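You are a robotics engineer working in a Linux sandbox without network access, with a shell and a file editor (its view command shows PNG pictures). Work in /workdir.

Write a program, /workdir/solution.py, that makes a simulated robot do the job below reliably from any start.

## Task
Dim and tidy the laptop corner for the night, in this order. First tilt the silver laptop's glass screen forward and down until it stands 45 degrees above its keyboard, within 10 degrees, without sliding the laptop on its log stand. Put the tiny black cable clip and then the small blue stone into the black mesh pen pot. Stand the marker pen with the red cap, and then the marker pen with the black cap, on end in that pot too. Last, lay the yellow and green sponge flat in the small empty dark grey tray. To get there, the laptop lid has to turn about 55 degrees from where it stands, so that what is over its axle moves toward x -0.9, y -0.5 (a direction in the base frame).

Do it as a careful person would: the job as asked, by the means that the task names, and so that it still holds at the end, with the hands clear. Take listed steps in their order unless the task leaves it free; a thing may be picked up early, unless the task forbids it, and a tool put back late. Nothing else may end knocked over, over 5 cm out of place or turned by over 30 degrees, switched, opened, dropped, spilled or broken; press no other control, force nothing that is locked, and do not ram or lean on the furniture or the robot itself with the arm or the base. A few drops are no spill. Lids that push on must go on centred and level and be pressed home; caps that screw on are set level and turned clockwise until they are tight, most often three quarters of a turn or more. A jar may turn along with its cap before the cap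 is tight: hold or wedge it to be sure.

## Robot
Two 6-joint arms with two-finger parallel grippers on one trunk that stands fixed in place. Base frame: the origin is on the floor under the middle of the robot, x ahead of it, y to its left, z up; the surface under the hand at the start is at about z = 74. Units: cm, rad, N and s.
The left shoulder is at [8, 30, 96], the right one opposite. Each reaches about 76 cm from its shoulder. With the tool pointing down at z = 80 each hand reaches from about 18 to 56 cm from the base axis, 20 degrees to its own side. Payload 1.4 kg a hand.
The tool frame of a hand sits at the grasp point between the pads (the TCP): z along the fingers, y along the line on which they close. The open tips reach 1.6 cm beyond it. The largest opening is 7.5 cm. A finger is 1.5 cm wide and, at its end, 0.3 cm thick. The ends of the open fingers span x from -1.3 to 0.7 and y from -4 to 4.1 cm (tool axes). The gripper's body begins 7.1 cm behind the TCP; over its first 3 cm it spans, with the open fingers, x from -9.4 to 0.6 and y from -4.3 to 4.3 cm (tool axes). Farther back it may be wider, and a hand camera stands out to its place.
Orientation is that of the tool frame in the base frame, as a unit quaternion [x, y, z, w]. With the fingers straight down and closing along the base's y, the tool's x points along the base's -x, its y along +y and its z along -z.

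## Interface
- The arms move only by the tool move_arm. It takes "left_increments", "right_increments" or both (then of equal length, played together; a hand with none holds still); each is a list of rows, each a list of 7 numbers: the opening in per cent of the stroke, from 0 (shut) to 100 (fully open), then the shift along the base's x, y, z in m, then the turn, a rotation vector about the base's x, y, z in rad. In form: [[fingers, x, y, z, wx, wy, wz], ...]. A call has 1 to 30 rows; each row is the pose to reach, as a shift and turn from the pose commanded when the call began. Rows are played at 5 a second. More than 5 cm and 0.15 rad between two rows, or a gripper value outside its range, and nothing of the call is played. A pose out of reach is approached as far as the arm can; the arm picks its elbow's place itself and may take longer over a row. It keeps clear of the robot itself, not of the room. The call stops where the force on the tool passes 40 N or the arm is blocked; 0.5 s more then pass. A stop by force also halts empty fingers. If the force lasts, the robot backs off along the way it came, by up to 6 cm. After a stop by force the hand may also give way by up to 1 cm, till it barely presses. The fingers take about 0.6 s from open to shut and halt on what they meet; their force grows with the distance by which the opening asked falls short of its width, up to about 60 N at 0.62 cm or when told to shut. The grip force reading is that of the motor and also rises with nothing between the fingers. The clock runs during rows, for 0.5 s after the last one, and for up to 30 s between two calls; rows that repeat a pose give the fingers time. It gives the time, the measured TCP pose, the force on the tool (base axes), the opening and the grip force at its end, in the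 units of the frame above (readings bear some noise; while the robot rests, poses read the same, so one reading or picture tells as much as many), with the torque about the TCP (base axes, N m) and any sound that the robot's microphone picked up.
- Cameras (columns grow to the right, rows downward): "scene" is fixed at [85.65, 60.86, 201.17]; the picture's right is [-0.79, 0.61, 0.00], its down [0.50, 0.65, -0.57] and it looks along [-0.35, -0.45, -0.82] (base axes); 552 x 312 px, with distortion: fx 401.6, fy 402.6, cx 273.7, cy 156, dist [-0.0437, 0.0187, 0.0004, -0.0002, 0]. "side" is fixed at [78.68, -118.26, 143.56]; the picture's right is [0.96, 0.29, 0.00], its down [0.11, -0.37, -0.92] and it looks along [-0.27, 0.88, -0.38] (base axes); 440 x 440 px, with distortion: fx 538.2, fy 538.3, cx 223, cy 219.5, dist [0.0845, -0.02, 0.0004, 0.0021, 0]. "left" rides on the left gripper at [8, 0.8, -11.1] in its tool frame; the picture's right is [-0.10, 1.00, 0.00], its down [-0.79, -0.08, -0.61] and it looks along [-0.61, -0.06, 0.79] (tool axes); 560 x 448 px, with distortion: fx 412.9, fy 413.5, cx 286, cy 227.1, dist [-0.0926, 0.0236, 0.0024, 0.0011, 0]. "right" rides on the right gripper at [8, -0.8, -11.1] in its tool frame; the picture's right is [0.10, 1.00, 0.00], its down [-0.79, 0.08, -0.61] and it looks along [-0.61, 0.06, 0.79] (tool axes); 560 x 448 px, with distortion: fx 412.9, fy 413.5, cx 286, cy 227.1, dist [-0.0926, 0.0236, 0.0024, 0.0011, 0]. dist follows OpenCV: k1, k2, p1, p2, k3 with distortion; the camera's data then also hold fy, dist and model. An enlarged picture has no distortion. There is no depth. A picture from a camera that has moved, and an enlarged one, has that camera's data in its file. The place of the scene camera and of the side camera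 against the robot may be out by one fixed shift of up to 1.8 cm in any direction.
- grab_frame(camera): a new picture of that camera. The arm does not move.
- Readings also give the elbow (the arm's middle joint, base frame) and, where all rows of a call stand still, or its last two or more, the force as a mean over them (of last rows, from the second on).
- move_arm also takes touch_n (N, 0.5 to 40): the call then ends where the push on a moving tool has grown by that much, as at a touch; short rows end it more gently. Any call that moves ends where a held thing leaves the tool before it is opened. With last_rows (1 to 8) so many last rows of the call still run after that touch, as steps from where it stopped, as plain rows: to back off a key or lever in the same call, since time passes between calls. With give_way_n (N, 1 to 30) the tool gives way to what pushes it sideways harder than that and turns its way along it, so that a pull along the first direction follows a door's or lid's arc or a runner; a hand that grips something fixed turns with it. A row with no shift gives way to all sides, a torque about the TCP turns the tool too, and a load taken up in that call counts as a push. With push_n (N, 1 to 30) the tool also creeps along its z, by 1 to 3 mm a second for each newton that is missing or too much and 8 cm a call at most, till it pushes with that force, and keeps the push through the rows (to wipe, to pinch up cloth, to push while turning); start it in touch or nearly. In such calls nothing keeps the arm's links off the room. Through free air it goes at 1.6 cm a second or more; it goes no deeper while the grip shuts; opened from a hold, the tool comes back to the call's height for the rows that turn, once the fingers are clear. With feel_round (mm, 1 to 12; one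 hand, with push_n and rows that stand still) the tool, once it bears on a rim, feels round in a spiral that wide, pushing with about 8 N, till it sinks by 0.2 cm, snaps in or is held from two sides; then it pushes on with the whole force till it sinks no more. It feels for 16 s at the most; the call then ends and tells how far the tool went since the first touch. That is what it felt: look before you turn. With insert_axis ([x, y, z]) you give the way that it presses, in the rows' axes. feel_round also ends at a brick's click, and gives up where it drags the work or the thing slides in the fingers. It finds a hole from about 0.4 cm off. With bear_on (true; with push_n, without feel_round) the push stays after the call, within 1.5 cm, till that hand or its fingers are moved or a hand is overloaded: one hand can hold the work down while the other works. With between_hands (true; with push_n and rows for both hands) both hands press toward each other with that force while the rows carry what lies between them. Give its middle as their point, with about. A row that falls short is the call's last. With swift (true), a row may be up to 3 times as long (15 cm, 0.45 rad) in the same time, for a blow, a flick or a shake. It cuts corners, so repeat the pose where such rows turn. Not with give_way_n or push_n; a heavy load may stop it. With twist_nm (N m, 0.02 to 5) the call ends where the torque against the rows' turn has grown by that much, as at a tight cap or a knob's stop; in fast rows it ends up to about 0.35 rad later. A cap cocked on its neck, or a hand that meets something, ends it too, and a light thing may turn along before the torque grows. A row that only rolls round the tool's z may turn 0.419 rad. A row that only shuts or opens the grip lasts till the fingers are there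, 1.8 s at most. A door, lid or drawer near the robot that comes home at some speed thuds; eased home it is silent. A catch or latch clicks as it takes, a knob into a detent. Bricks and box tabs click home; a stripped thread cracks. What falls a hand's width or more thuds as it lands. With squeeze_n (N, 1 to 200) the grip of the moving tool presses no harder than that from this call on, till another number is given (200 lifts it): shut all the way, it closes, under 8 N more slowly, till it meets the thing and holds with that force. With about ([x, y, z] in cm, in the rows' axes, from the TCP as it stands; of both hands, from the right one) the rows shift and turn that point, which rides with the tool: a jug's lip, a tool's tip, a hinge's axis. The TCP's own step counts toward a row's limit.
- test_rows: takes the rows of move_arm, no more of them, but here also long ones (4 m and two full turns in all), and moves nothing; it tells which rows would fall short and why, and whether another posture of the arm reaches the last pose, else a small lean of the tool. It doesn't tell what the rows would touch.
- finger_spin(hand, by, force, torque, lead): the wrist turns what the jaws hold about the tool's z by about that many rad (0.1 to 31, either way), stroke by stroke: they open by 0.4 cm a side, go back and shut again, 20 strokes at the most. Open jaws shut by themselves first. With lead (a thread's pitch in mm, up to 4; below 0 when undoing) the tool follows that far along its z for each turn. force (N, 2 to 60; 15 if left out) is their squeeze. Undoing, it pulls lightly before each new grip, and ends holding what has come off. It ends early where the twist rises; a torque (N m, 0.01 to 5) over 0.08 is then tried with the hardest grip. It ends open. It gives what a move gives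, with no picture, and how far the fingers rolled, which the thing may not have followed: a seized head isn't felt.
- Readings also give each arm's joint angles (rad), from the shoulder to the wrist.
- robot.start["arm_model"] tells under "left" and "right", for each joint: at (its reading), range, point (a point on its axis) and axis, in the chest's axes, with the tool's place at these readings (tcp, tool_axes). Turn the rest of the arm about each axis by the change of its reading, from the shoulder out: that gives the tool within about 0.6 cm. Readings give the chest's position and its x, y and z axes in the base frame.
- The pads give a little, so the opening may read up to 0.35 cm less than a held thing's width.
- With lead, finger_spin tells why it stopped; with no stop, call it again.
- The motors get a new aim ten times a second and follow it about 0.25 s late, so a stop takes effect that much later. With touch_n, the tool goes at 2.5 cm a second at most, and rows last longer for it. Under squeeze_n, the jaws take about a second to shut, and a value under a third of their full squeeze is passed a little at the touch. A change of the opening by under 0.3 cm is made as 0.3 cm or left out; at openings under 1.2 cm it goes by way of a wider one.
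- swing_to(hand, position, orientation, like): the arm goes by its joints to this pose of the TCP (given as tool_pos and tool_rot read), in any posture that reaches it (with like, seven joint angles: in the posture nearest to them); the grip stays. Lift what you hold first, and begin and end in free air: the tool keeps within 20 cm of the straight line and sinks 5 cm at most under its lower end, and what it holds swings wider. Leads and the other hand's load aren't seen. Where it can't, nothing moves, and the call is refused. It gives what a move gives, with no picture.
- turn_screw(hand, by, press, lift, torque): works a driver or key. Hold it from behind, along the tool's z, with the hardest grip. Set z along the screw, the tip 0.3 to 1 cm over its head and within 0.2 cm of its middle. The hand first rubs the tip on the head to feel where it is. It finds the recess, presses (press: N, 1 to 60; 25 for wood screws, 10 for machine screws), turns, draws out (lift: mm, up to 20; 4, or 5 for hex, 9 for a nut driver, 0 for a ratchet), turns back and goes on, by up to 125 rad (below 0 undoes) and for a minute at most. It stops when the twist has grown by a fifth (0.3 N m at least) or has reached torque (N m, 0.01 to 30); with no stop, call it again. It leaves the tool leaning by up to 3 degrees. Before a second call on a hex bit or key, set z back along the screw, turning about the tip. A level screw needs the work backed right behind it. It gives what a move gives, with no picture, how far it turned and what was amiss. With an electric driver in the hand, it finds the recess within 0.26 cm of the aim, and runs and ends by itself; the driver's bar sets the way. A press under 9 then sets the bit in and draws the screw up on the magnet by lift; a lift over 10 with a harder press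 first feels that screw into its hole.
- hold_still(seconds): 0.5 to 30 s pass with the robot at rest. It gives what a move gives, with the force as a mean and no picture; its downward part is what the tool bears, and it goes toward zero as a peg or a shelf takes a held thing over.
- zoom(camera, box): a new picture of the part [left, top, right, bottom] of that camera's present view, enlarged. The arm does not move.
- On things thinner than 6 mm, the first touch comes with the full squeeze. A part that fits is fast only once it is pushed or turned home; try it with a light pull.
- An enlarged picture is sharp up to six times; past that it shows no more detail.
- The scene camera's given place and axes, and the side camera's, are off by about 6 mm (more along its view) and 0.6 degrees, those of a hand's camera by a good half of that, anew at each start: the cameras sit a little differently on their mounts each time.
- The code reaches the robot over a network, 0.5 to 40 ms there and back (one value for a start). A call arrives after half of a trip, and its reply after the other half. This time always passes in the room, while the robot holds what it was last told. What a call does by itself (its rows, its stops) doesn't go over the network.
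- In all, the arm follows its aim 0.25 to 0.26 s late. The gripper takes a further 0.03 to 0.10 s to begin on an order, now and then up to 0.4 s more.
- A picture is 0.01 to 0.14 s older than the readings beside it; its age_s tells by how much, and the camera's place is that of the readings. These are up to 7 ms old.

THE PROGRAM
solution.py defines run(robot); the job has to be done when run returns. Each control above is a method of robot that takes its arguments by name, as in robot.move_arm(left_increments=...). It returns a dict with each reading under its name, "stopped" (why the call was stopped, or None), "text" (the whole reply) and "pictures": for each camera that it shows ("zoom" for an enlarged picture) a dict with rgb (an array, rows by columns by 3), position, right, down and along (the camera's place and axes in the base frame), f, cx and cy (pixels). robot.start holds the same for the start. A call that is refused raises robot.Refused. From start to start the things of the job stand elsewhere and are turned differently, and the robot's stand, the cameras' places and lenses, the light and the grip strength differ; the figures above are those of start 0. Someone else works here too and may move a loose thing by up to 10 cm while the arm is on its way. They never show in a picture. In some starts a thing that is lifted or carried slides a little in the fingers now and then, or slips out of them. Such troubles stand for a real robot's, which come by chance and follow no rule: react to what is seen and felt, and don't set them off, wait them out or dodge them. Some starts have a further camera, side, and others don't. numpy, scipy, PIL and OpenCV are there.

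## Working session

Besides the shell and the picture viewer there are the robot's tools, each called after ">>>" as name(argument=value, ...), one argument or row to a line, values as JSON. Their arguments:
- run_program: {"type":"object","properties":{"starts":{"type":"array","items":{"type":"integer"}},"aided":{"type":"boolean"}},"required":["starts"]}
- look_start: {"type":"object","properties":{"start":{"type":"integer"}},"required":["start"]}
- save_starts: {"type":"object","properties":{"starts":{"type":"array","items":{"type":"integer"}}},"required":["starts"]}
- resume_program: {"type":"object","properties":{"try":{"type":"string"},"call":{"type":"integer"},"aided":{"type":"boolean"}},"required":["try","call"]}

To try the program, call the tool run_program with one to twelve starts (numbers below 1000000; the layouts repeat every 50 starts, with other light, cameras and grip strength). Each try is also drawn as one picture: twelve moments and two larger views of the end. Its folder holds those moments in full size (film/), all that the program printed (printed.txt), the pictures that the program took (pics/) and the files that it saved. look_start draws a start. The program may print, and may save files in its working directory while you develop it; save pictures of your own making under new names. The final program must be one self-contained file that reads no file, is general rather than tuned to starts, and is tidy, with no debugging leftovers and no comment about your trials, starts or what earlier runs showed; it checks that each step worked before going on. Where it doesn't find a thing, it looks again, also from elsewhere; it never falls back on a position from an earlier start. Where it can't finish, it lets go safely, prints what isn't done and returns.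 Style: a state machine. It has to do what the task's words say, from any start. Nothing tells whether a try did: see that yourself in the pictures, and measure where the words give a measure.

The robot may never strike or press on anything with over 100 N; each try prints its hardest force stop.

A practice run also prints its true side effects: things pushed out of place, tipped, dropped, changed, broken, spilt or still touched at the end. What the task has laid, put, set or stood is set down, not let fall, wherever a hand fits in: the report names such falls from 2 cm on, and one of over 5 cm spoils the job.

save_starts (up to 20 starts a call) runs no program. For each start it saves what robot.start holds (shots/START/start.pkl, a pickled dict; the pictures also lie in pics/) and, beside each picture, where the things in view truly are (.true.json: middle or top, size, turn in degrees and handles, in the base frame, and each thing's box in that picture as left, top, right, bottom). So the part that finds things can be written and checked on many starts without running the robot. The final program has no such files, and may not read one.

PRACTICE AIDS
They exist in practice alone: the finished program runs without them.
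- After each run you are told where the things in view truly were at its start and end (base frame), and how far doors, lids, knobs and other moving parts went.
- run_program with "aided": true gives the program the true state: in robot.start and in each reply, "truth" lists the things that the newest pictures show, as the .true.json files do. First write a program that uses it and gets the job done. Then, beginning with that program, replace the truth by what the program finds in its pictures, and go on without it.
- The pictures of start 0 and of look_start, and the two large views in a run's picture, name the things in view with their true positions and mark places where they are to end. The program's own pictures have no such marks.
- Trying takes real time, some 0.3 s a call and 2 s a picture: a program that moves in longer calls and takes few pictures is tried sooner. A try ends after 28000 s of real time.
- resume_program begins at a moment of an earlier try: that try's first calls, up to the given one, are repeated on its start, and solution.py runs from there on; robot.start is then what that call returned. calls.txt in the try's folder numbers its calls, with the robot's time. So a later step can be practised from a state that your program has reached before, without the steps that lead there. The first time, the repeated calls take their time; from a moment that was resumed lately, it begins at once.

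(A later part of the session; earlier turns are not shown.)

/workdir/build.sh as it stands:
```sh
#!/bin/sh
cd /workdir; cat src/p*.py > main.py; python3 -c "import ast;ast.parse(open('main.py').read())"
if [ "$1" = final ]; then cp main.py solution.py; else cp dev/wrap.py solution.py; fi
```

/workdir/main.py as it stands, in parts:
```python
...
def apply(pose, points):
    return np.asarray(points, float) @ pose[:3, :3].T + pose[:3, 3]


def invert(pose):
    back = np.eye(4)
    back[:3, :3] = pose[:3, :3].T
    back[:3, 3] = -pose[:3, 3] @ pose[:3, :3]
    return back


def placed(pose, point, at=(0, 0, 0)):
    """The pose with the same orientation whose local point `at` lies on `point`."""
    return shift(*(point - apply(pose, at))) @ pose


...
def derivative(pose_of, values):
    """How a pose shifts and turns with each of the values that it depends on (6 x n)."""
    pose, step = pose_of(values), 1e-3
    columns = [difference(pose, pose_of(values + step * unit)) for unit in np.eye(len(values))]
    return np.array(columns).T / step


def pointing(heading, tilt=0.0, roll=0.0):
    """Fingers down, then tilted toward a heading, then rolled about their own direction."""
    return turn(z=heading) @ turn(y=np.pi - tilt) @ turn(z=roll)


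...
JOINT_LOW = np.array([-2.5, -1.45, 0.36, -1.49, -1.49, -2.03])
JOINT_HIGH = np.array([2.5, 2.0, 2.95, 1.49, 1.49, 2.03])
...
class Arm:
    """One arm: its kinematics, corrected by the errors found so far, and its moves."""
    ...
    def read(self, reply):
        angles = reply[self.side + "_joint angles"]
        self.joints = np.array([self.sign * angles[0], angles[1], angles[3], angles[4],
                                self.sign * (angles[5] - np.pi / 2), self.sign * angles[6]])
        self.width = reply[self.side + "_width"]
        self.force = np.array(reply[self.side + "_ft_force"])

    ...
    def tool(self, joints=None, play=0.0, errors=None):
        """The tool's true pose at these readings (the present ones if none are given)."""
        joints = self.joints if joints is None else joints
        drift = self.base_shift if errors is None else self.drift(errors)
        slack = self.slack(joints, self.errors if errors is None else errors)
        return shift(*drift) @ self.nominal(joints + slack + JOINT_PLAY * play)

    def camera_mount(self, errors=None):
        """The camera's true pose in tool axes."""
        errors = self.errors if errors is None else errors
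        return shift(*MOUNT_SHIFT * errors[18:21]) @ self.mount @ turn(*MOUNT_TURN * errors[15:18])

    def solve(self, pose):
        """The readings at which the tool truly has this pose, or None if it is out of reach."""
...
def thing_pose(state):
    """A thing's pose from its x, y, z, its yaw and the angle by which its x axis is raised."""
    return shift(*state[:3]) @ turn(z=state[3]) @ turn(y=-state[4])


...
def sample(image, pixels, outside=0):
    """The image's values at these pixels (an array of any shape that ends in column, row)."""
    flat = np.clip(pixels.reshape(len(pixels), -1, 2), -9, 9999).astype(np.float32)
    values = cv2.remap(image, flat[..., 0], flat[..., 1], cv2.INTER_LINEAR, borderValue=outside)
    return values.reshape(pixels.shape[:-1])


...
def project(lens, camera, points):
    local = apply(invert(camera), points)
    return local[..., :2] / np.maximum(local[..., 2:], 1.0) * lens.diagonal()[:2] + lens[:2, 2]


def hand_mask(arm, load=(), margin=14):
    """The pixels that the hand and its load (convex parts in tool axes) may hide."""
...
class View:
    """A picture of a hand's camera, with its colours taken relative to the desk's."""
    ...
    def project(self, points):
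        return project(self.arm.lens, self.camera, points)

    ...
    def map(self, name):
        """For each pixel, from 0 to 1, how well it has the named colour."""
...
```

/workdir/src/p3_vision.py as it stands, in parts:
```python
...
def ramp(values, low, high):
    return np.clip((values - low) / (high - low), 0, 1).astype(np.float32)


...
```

>>> run_program(
  starts=[50],
  aided=true,
)

```text
start 50: the program ran to its end; ended at 52 s after 44 calls; force stops 0; side effects: marker is still touched; picture: runs/011_start50/film.png
truly, at the start (base frame, cm): laptop lid middle [59.0, 22.9, 95.8], turned to 100.1 degrees (shut 0.0, open 125.0); cable clip middle [33.7, -32.7, 75.1], turned 128.0 degrees; pen pot middle [57.4, -14.1, 78.9], turned 97.0 degrees; blue stone middle [41.6, -8.6, 75.2], turned 84.0 degrees; marker pen middle [46.5, -32.9, 74.9], turned -79.0 degrees; pen pot top [57.4, -14.1, 74.4], turned 97.0 degrees; marker pen middle [48.6, -14.6, 74.9], turned 90.0 degrees; sponge middle [33.1, -13.3, 75.6]; parts tray top [55.6, -32.6, 74.3], turned -84.0 degrees; laptop control key middle [39.7, 27.0, 84.2], slid to -0.0 (shut 0.0, open 0.2); laptop shift key middle [42.1, 27.1, 84.2], slid to -0.0 (shut 0.0, open 0.2); laptop caps key middle [43.5, 29.2, 84.2], slid to -0.0 (shut 0.0, open 0.2); laptop function key middle [40.8, 25.1, 84.2], slid to -0.0 (shut 0.0, open 0.2); laptop a key middle [44.6, 27.3, 84.2], slid to -0.0 (shut 0.0, open 0.2); laptop tab key middle [45.3, 30.2, 84.2], slid to -0.0 (shut 0.0, open 0.2); laptop z key middle [43.8, 24.3, 84.2], slid to -0.0 (shut 0.0, open 0.2)
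truly, at the end (base frame, cm): laptop lid middle [59.0, 22.9, 95.8], turned to 100.1 degrees (shut 0.0, open 125.0); cable clip middle [33.7, -32.7, 75.1], turned 128.0 degrees; pen pot middle [57.4, -14.1, 78.9], turned 97.0 degrees; blue stone middle [41.6, -8.6, 75.2], turned 84.0 degrees; marker pen middle [46.6, -33.2, 90.8], turned -76.0 degrees; pen pot top [57.4, -14.1, 74.4], turned 97.0 degrees; marker pen middle [48.6, -14.6, 74.9], turned 90.0 degrees; sponge middle [33.1, -13.3, 75.6]; parts tray top [55.6, -32.6, 74.3], turned -84.0 degrees; laptop control key middle [39.7, 27.0, 84.2], slid to -0.0 (shut 0.0, open 0.2); laptop shift key middle [42.1, 27.1, 84.2], slid to -0.0 (shut 0.0, open 0.2); laptop caps key middle [43.5, 29.2, 84.2], slid to -0.0 (shut 0.0, open 0.2); laptop function key middle [40.8, 25.1, 84.2], slid to -0.0 (shut 0.0, open 0.2); laptop a key middle [44.6, 27.3, 84.2], slid to -0.0 (shut 0.0, open 0.2); laptop tab key middle [45.3, 30.2, 84.2], slid to -0.0 (shut 0.0, open 0.2); laptop z key middle [43.8, 24.3, 84.2], slid to -0.0 (shut 0.0, open 0.2)
truly, parts that move: laptop lid turns from 0 (shut) to 125 (open) degrees: 100.1 at the start, 100.1 to 100.1 on the way, 100.1 at the end; laptop control key slides from 0 (shut) to 2 (open) mm: -0 at the start, -0 to -0 on the way, -0 at the end; laptop shift key slides from 0 (shut) to 2 (open) mm: -0 at the start, -0 to -0 on the way, -0 at the end; laptop caps key slides from 0 (shut) to 2 (open) mm: -0 at the start, -0 to -0 on the way, -0 at the end; laptop function key slides from 0 (shut) to 2 (open) mm: -0 at the start, -0 to -0 on the way, -0 at the end; laptop a key slides from 0 (shut) to 2 (open) mm: -0 at the start, -0 to -0 on the way, -0 at the end; laptop tab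 key slides from 0 (shut) to 2 (open) mm: -0 at the start, -0 to -0 on the way, -0 at the end; laptop z key slides from 0 (shut) to 2 (open) mm: -0 at the start, -0 to -0 on the way, -0 at the end
at [([46.5, -32.9, 74.9], 0)] [ 47.33 -37.22  75.61] 5.0
grip [([46.1, -33.0, 74.9], 0)] [ 47.19 -37.24  75.57] 1.91
lift3 [([45.7, -33.0, 76.7], 1)] [ 46.85 -37.25  77.4 ] 1.91
lift [([46.4, -33.2, 90.4], 0)] [ 47.71 -37.31  91.09] 1.91
wait [([46.5, -33.2, 90.4], 0)] [ 47.71 -37.31  91.09] 1.91
sq30 [([46.5, -33.2, 90.7], 0)] [ 47.8  -37.42  91.37] 1.93
sq30+3s [([46.5, -33.2, 90.7], 0)] [ 47.8  -37.42  91.37] 1.93
sq15 [([46.6, -33.2, 90.7], 1)] [ 47.87 -37.35  91.44] 1.94
sq15+3s [([46.6, -33.2, 90.7], 1)] [ 47.87 -37.35  91.44] 1.94
sq8 [([46.5, -33.2, 90.7], 0)] [ 47.77 -37.33  91.45] 1.98
sq8+3s [([46.5, -33.2, 90.7], 0)] [ 47.77 -37.33  91.45] 1.98
sq5 [([46.5, -33.2, 90.8], 0)] [ 47.77 -37.33  91.45] 1.98
sq5+3s [([46.5, -33.2, 90.8], 0)] [ 47.77 -37.33  91.45] 1.98
sq3 [([46.6, -33.2, 90.7], 1)] [ 47.87 -37.35  91.43] 1.98
sq3+3s [([46.6, -33.2, 90.7], 1)] [ 47.87 -37.35  91.43] 1.98
sq2 [([46.6, -33.2, 90.8], 1)] [ 47.87 -37.35  91.43] 1.98
sq2+3s [([46.6, -33.2, 90.8], 1)] [ 47.87 -37.35  91.43] 1.98
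sq1 [([46.6, -33.2, 90.8], 1)] [ 47.87 -37.35  91.43] 2.0
sq1+3s [([46.6, -33.2, 90.8], 1)] [ 47.87 -37.35  91.43] 2.0
```

```bash
cd /workdir
python3 -c "
import pickle,cv2,numpy as np
L=pickle.load(open('runs/009_start0/log.pkl','rb')); M=pickle.load(open('runs/011_start50/log.pkl','rb')); D=pickle.load(open('runs/008_start0/lid.pkl','rb'))
print([(d['side'],[t['now'] for t in d['r']['truth'] if t['name']=='laptop lid']) for d in D])
ims=[D[0]['pic'],D[-1]['pic'],L[4]['pic'],L[18]['pic'],L[19]['pic'],M[3]['pic']]
ims=[p['rgb'][:,:,::-1] for p in ims]
cv2.imwrite('view/a.png',np.vstack([np.hstack(ims[i:i+3]) for i in (0,3)]))"
```

```text
[('left', [100.1]), ('left', [100.1]), ('left', [100.1]), ('right', [100.1]), ('right', [100.1]), ('left', [100.1]), ('left', [93.4]), ('left', [43.9]), ('left', [43.7]), ('left', [43.7]), ('left', [43.7]), ('right', [43.7]), ('right', [43.7])]
```

View /workdir/view/a.png

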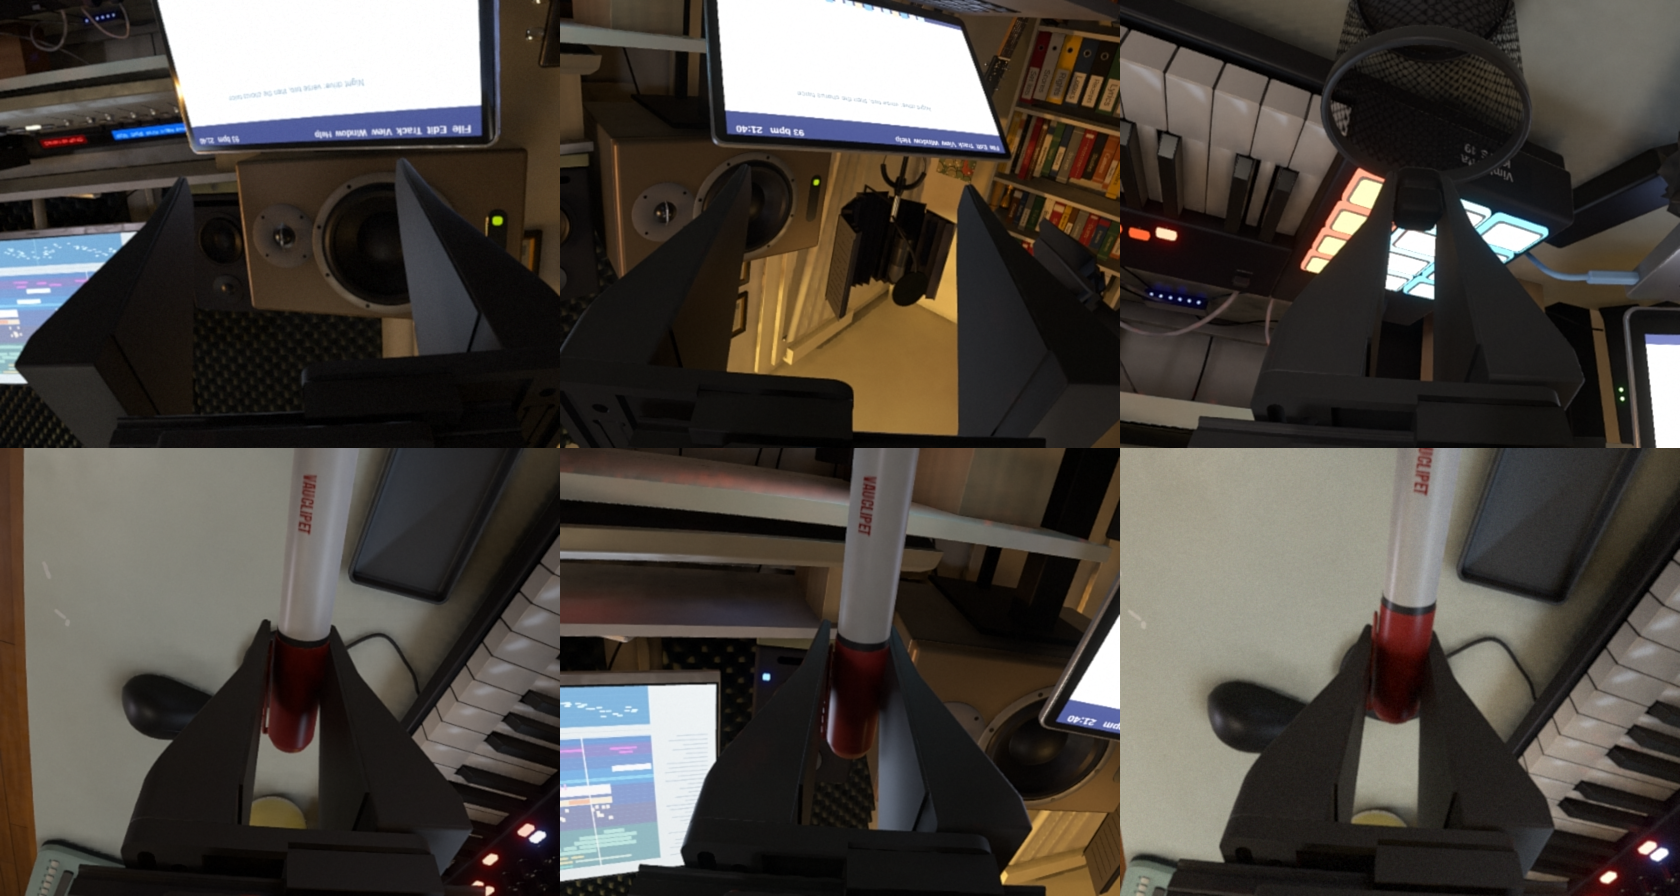

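```bash
cd /workdir && cat > dev/t2.py <<'E'
import sys,pickle,time,json; sys.path[:0]=['/workdir','/workdir/dev']
from main import *
np.set_printoptions(precision=2,suppress=True,linewidth=170)
class R: pass
rb=R(); rb.start=pickle.load(open('shots/0/start.pkl','rb')); arm=Arm(rb,'right')
hid=hand_mask(arm,margin=24); hid[:12]=hid[:,:12]=hid[:,-12:]=1
X,Y=np.meshgrid(np.arange(21,66,2.),np.arange(-49,7,2.)); cells=np.c_[X.ravel(),Y.ravel(),np.full(X.size,75.)]
need=~((cells[:,1]>-4)&(cells[:,0]>40))
rng=np.random.default_rng(0); C=[]
while len(C)<1500:
    x,y,z=rng.choice(np.arange(18,42,2)),rng.choice(np.arange(-48,-1,2)),rng.choice([92,94,96,98,100,102])
    b=np.arctan2(y+30,x-6); h=round(b+rng.uniform(-1.3,1.3),1); t=rng.choice([-.3,-.2,-.1,0,.1,.2,.3,.4])
    P=placed(pointing(h,t),np.array([x,y,z],float)); q=arm.solve(P)
    if q is None or np.any(q<JOINT_LOW+.12) or np.any(q>JOINT_HIGH-.12): continue
    cam=P@arm.mount
    if cam[0,3]<14: continue
    u=project(arm.lens,cam,cells); vis=(sample(hid,u,1).ravel()==0)&(np.linalg.norm(cells-cam[:3,3],axis=1)<56)
    if vis.sum()<120: continue
    J=derivative(lambda v:arm.tool(q,v[21:],v[:21])@arm.camera_mount(v[:21]),np.zeros(27))
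    C.append((x,y,z,h,t,vis,J,cam,q))
LM=rng.choice(len(cells),14,replace=False)
tests=[arm.solve(placed(pointing(np.arctan2(y+30,x-6),t),np.array([x,y,z],float))) for x,y,z,t in((30,-30,76,0),(45,-15,76,0),(50,-35,76,.2),(57,-10,85,.4),(57,-10,86,1.2))]
TJ=[derivative(lambda v:arm.tool(q,0,v),np.zeros(21))[:3] for q in tests]
def info(c):
    J,cam=c[6],c[7]; n=21+2*len(LM); rows=[]
    for k,i in enumerate(LM):
        if not c[5][i]: continue
        l=apply(invert(cam),cells[i])
        for nrm in np.eye(2):
            s=np.r_[nrm*413,-413*(nrm@l[:2])/l[2]]/l[2]@cam[:3,:3].T; r=np.zeros(n+6); a=-np.r_[s,np.cross(cells[i]-cam[:3,3],s)]@J
            r[:21]=a[:21]; r[n:]=a[21:]; r[21+2*k:23+2*k]=s[:2]; rows.append(r/1.0)
    A=np.array(rows).reshape(-1,n+6); H=A.T@A; H[n:,n:]+=np.eye(6)
    return H[:n,:n]-H[:n,n:]@np.linalg.solve(H[n:,n:],H[n:,:n])
I=[info(c) for c in C]; n=len(I[0]); H0=np.diag(np.r_[np.ones(18),np.full(3,25.),np.full(n-21,1e-3)])
G=[np.c_[J,np.zeros((3,n-21))] for J in TJ]
for g in G: g[:2,21:]-=np.tile(np.eye(2),len(LM))/len(LM)
def score(S):
    cov=sum(C[i][5].astype(int) for i in S)[need]; V=np.linalg.inv(H0+sum(I[i] for i in S)); e=np.sqrt(np.mean([np.trace(g@V@g.T) for g in G]))
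    return (cov==0).mean()*8+(cov<2).mean()*2+(cov<3).mean()*.5+e,(cov==0).mean(),(cov<2).mean(),(cov<3).mean(),e
for N in (6,8):
    S=list(rng.choice(len(C),N))
    for it in range(3):
        for k in range(N):
            S[k]=min(range(len(C)),key=lambda i:score(S[:k]+[i]+S[k+1:])[0])
    print(N,np.array(score(S)))
    for i in sorted(S,key=lambda i:C[i][8][5]): print([float(x) for x in C[i][:5]],C[i][8],C[i][7][:3,3])
E
time python3 dev/t2.py
```

```text
6 [1.11 0.   0.17 0.53 0.5 ]
[40.0, -24.0, 100.0, 1.2, 0.4] [ 0.11  0.18  1.54  1.23 -0.35 -1.05] [ 36.45 -35.32 107.1 ]
[24.0, -40.0, 96.0, 0.5, 0.1] [-0.4  -0.21  2.08  1.21 -0.08 -0.9 ] [ 16.3  -45.11 106.28]
[36.0, -30.0, 100.0, 0.8, 0.3] [-0.02  0.03  1.7   1.2  -0.22 -0.8 ] [ 28.86 -38.49 108.25]
[22.0, -24.0, 98.0, 0.3, 0.0] [ 0.35 -0.22  2.02  1.34  0.    0.05] [ 14.46 -27.17 109.15]
[26.0, -28.0, 98.0, -0.6, 0.0] [-0.02 -0.14  1.95  1.33  0.    0.58] [ 18.84 -24.06 109.15]
[38.0, -20.0, 92.0, -0.8, 0.4] [0.37 0.18 1.86 0.94 0.37 1.14] [ 29.18 -12.07  99.1 ]
8 [0.65 0.   0.03 0.31 0.44]
[26.0, -42.0, 94.0, 0.7, 0.3] [-0.57 -0.17  2.12  1.1  -0.29 -1.26] [ 18.05 -49.74 102.25]
[30.0, -32.0, 92.0, 1.0, 0.4] [-0.18 -0.18  2.22  0.94 -0.37 -1.15] [ 24.28 -42.39  99.1 ]
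[32.0, -44.0, 98.0, 0.8, -0.1] [-0.31  0.18  1.65  1.36  0.09 -1.11] [ 27.71 -49.56 109.91]
[40.0, -24.0, 100.0, 1.2, 0.4] [ 0.11  0.18  1.54  1.23 -0.35 -1.05] [ 36.45 -35.32 107.1 ]
[40.0, -28.0, 96.0, -0.0, 0.4] [0.06 0.06 1.85 0.83 0.02 0.06] [ 28.16 -28.8  103.1 ]
[22.0, -6.0, 98.0, 0.3, 0.0] [0.9  0.2  1.61 1.34 0.   0.6 ] [ 14.46  -9.17 109.15]
[30.0, -22.0, 100.0, -0.7, 0.1] [ 0.24 -0.03  1.76  1.35  0.08  0.93] [ 22.44 -16.68 110.28]
[32.0, -26.0, 100.0, -1.1, 0.3] [ 0.18 -0.06  1.79  1.33  0.29  1.27] [ 26.27 -16.5  108.25]
real	1m32.068s
user	1m32.039s
sys	0m0.152s
```

```bash
cd /workdir && cat > dev/t3.py <<'E'
import sys,pickle,time,json; sys.path[:0]=['/workdir','/workdir/dev']
from main import *
from scipy.optimize import least_squares
np.set_printoptions(precision=2,suppress=True,linewidth=170)
class R: pass
rb=R(); rb.start=pickle.load(open('shots/0/start.pkl','rb')); arms={s:Arm(rb,s) for s in('left','right')}
D=pickle.load(open('runs/008_start0/lid.pkl','rb')); V=[]
for d in D:
    a=arms[d['side']]; a.read(d['r']); v=View(a,d['pic']); t=[t for t in d['r']['truth'] if t['name']=='laptop lid'][0]
    m=(v.map('glow')>.5).astype(np.uint8); cs,_=cv2.findContours(m,cv2.RETR_EXTERNAL,cv2.CHAIN_APPROX_NONE); c=max(cs,key=cv2.contourArea); h=cv2.convexHull(c)
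    quad=cv2.approxPolyDP(h,.02*cv2.arcLength(h,True),True)[:,0]
    P=thing_pose(np.r_[t['pivot'],np.radians(210),np.radians(t['now'])])
    rays=np.c_[quad,np.ones(len(quad))]@np.linalg.inv(a.lens).T@v.camera[:3,:3].T
    o=apply(invert(P),v.camera[:3,3]); r=rays@P[:3,:3]; X=o-r*o[2]/r[:,2:]
    print(d['side'],t['now'],t['centre'],t['handles'],apply(invert(P),t['handles'][0]),quad.tolist(),X[:,:2].round(1).tolist())
# fingertips
T=[]
for s in range(40):
    rb.start=pickle.load(open(f'shots/{s}/start.pkl','rb')); a=Arm(rb,'right'); v=View(a,rb.start['pictures']['right']); row=[]
    for side in(-1,1):
        u=project(a.lens,a.mount,np.array([[.7,side*(a.width/2+.15),1.6],[0.2,side*(a.width/2+.3),-.3]])).round().astype(int)
        lo=u[0]-40; roi=v.map('shade')[lo[1]:lo[1]+80,lo[0]:lo[0]+80]
        n,lab=cv2.connectedComponents((roi<.5).astype(np.uint8)); k=lab[76,np.argmin(roi[76])]; ys,xs=np.nonzero(lab==k)
        ok=ys.min()>3 and xs[ys<ys.min()+20].std()<5.5
        row+=[xs[ys<ys.min()+3].mean()-40,ys.min()-40] if ok else [np.nan]*2
    T.append(row)
T=np.array(T); print(u, np.nanmean(T,0),np.nanstd(T,0),np.isfinite(T).sum(0),np.nanmean(T[:,2:]-T[:,:2],0),np.nanstd(T[:,2:]-T[:,:2],0))
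E
python3 dev/t3.py
```

```text
left 100.1 [59.0, 22.9, 95.8] [[60.7, 23.9, 106.6]] [22.24  0.05 -0.01] [[559, 0], [559, 447], [0, 447], [0, 0]] [[13.9, -21.4], [54.9, -24.4], [195.1, 237.1], [1.6, 41.3]]
left 100.1 [59.0, 22.9, 95.8] [[60.7, 23.9, 106.6]] [22.24  0.05 -0.01] [[559, 0], [559, 447], [0, 434], [0, 0]] [[8.0, -22.5], [57.6, -27.1], [86.7, 92.1], [-2.6, 38.2]]
left 100.1 [59.0, 22.9, 95.8] [[60.7, 23.9, 106.6]] [22.24  0.05 -0.01] [[559, 0], [559, 447], [0, 447], [0, 0]] [[14.7, -26.9], [53.6, -28.3], [279.6, 384.5], [-2.9, 48.0]]
right 100.1 [59.0, 22.9, 95.8] [[60.7, 23.9, 106.6]] [22.24  0.05 -0.01] [[559, 0], [559, 447], [0, 447], [0, 0]] [[-5.2, -40.3], [129.1, -129.7], [65.2, 37.7], [5.7, 30.0]]
right 100.1 [59.0, 22.9, 95.8] [[60.7, 23.9, 106.6]] [22.24  0.05 -0.01] [[559, 0], [559, 447], [0, 447], [0, 0]] [[-2.9, -46.4], [263.0, -272.3], [84.5, 42.7], [6.8, 29.0]]
left 100.1 [59.0, 22.9, 95.8] [[60.7, 23.9, 106.6]] [22.24  0.05 -0.01] [[559, 0], [559, 447], [0, 447], [0, 0]] [[20.7, -11.2], [30.9, -11.1], [33.2, 8.7], [17.5, 2.9]]
left 93.4 [57.9, 22.3, 96.0] [[58.5, 22.6, 106.9]] [22.24  0.08  0.02] [[559, 0], [559, 447], [0, 447], [0, 0]] [[18.1, -12.2], [29.4, -11.9], [31.8, 8.8], [14.3, 5.3]]
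left 43.9 [50.2, 17.9, 92.5] [[43.4, 14.0, 100.1]] [22.23 -0.02 -0.02] [[559, 0], [559, 447], [0, 447], [0, 0]] [[8.6, -16.0], [28.5, -10.4], [28.9, -0.9], [129.7, -100.0]]
left 43.7 [50.2, 17.9, 92.5] [[43.4, 13.9, 100.0]] [22.2   0.06 -0.05] [[559, 0], [559, 447], [0, 447], [0, 0]] [[22.8, -21.7], [35.0, -22.3], [39.6, -7.7], [3.3, 35.7]]
left 43.7 [50.2, 17.9, 92.5] [[43.4, 13.9, 100.0]] [22.2   0.06 -0.05] [[559, 0], [559, 447], [0, 434], [0, 0]] [[15.1, -20.2], [38.6, -17.7], [42.3, 5.6], [-8.8, 47.2]]
left 43.7 [50.2, 17.9, 92.5] [[43.4, 13.9, 100.0]] [22.2   0.06 -0.05] [[559, 0], [559, 447], [0, 447], [0, 0]] [[26.5, -28.8], [36.4, -29.8], [40.9, -17.8], [-31.2, 109.8]]
right 43.7 [50.2, 17.9, 92.5] [[43.4, 13.9, 100.0]] [22.2   0.06 -0.05] [[559, 0], [559, 447], [0, 447], [0, 0]] [[-17.7, -61.6], [48.6, -7.9], [40.5, 26.3], [8.2, 28.0]]
right 43.7 [50.2, 17.9, 92.5] [[43.4, 13.9, 100.0]] [22.2   0.06 -0.05] [[559, 0], [559, 447], [0, 447], [0, 0]] [[-7.3, -53.7], [53.9, -14.9], [42.7, 28.1], [8.0, 28.3]]
[[397 183]
 [410 226]] [  4.15   4.29 -15.28   4.  ] [12.57 13.04  3.87  6.48] [14 14  3  3] [nan nan] [nan nan]/workdir/dev/t3.py:27: RuntimeWarning: Mean of empty slice
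  T=np.array(T); print(u, np.nanmean(T,0),np.nanstd(T,0),np.isfinite(T).sum(0),np.nanmean(T[:,2:]-T[:,:2],0),np.nanstd(T[:,2:]-T[:,:2],0))
numpy/lib/_nanfunctions_impl.py:2015: RuntimeWarning: Degrees of freedom <= 0 for slice.
  var = nanvar(a, axis=axis, dtype=dtype, out=out, ddof=ddof,
```

```bash
cd /workdir && python3 - <<'E'
import re
s=open('src/p3_vision.py').read()
s=s.replace("return np.clip((values - low) / (high - low), 0, 1).astype(np.float32)","return np.clip((np.float32(values) - low) / (high - low), 0, 1)")
open('src/p3_vision.py','w').write(s)
E
./build.sh; python3 - <<'E'
s=open('/workdir/dev/t3.py').read().split('# fingertips')[0].replace("t['centre'],t['handles'],apply(invert(P),t['handles'][0]),","")
exec(s)
ims=[]
for st in range(0,40,2):
    rb.start=pickle.load(open(f'/workdir/shots/{st}/start.pkl','rb')); a=Arm(rb,'right'); v=View(a,rb.start['pictures']['right']); row=[]
    for side in(-1,1):
        u=project(a.lens,a.mount,np.array([[.7,side*(a.width/2+.15),1.6]]))[0].round().astype(int)
        im=v.rgb[u[1]-40:u[1]+40,u[0]-40:u[0]+40,::-1].copy(); im[40,40]=(0,0,255); row.append(cv2.resize(im,None,fx=2,fy=2,interpolation=0))
    ims.append(np.hstack(row))
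cv2.imwrite('/workdir/view/a.png',np.vstack([np.hstack(ims[i:i+5]) for i in range(0,20,5)]))
E
```

```text
left 100.1 [[485, 99], [191, 124], [156, 0], [486, 0]] [[19.7, -17.2], [19.8, 13.4], [7.1, 13.3], [13.1, -17.2]]
left 100.1 [[473, 0], [472, 156], [197, 174], [165, 34], [273, 0]] [[6.9, -16.2], [20.5, -16.4], [21.0, 15.4], [4.7, 15.3], [3.7, 2.0]]
left 100.1 [[421, 89], [184, 113], [154, 0], [416, 0]] [[19.0, -17.6], [18.2, 12.0], [5.6, 11.7], [12.5, -17.7]]
right 100.1 [[164, 0], [262, 0], [412, 45], [376, 162], [154, 142]] [[3.4, 15.5], [1.8, 5.0], [3.8, -16.5], [20.2, -15.5], [18.4, 16.4]]
right 100.1 [[391, 23], [351, 134], [137, 116], [142, 0], [321, 0]] [[3.7, -16.6], [20.0, -15.3], [18.1, 16.7], [5.1, 15.9], [2.4, -5.3]]
left 100.1 [[240, 0], [0, 65], [0, 0]] [[19.2, -4.5], [19.2, 3.5], [17.5, 2.9]]
left 93.4 [[559, 0], [557, 48], [0, 135], [0, 0]] [[18.1, -12.2], [19.2, -12.1], [19.0, 6.2], [14.3, 5.3]]
left 43.9 [[559, 0], [559, 106], [0, 206], [0, 160], [87, 105]] [[8.6, -16.0], [19.0, -13.1], [18.6, 9.3], [12.1, 15.7], [4.2, 14.1]]
left 43.7 [[309, 0], [31, 75], [89, 0]] [[19.6, -12.3], [20.2, 10.8], [11.8, 10.6]]
left 43.7 [[479, 0], [480, 67], [77, 127], [146, 22], [197, 4]] [[13.7, -16.1], [20.0, -15.9], [21.0, 13.6], [7.0, 13.1], [5.9, 7.6]]
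left 43.7 [[186, 0], [42, 55], [91, 0]] [[18.2, -8.7], [17.3, 13.1], [9.0, 13.2]]
right 43.7 [[164, 0], [272, 0], [415, 42], [466, 144], [177, 106]] [[4.5, 15.1], [1.1, 3.2], [4.0, -15.7], [20.4, -15.0], [18.1, 15.5]]
right 43.7 [[439, 132], [164, 107], [153, 0], [319, 0], [403, 24]] [[20.3, -14.9], [18.3, 16.0], [5.6, 15.6], [2.0, -3.9], [3.9, -15.7]]
```

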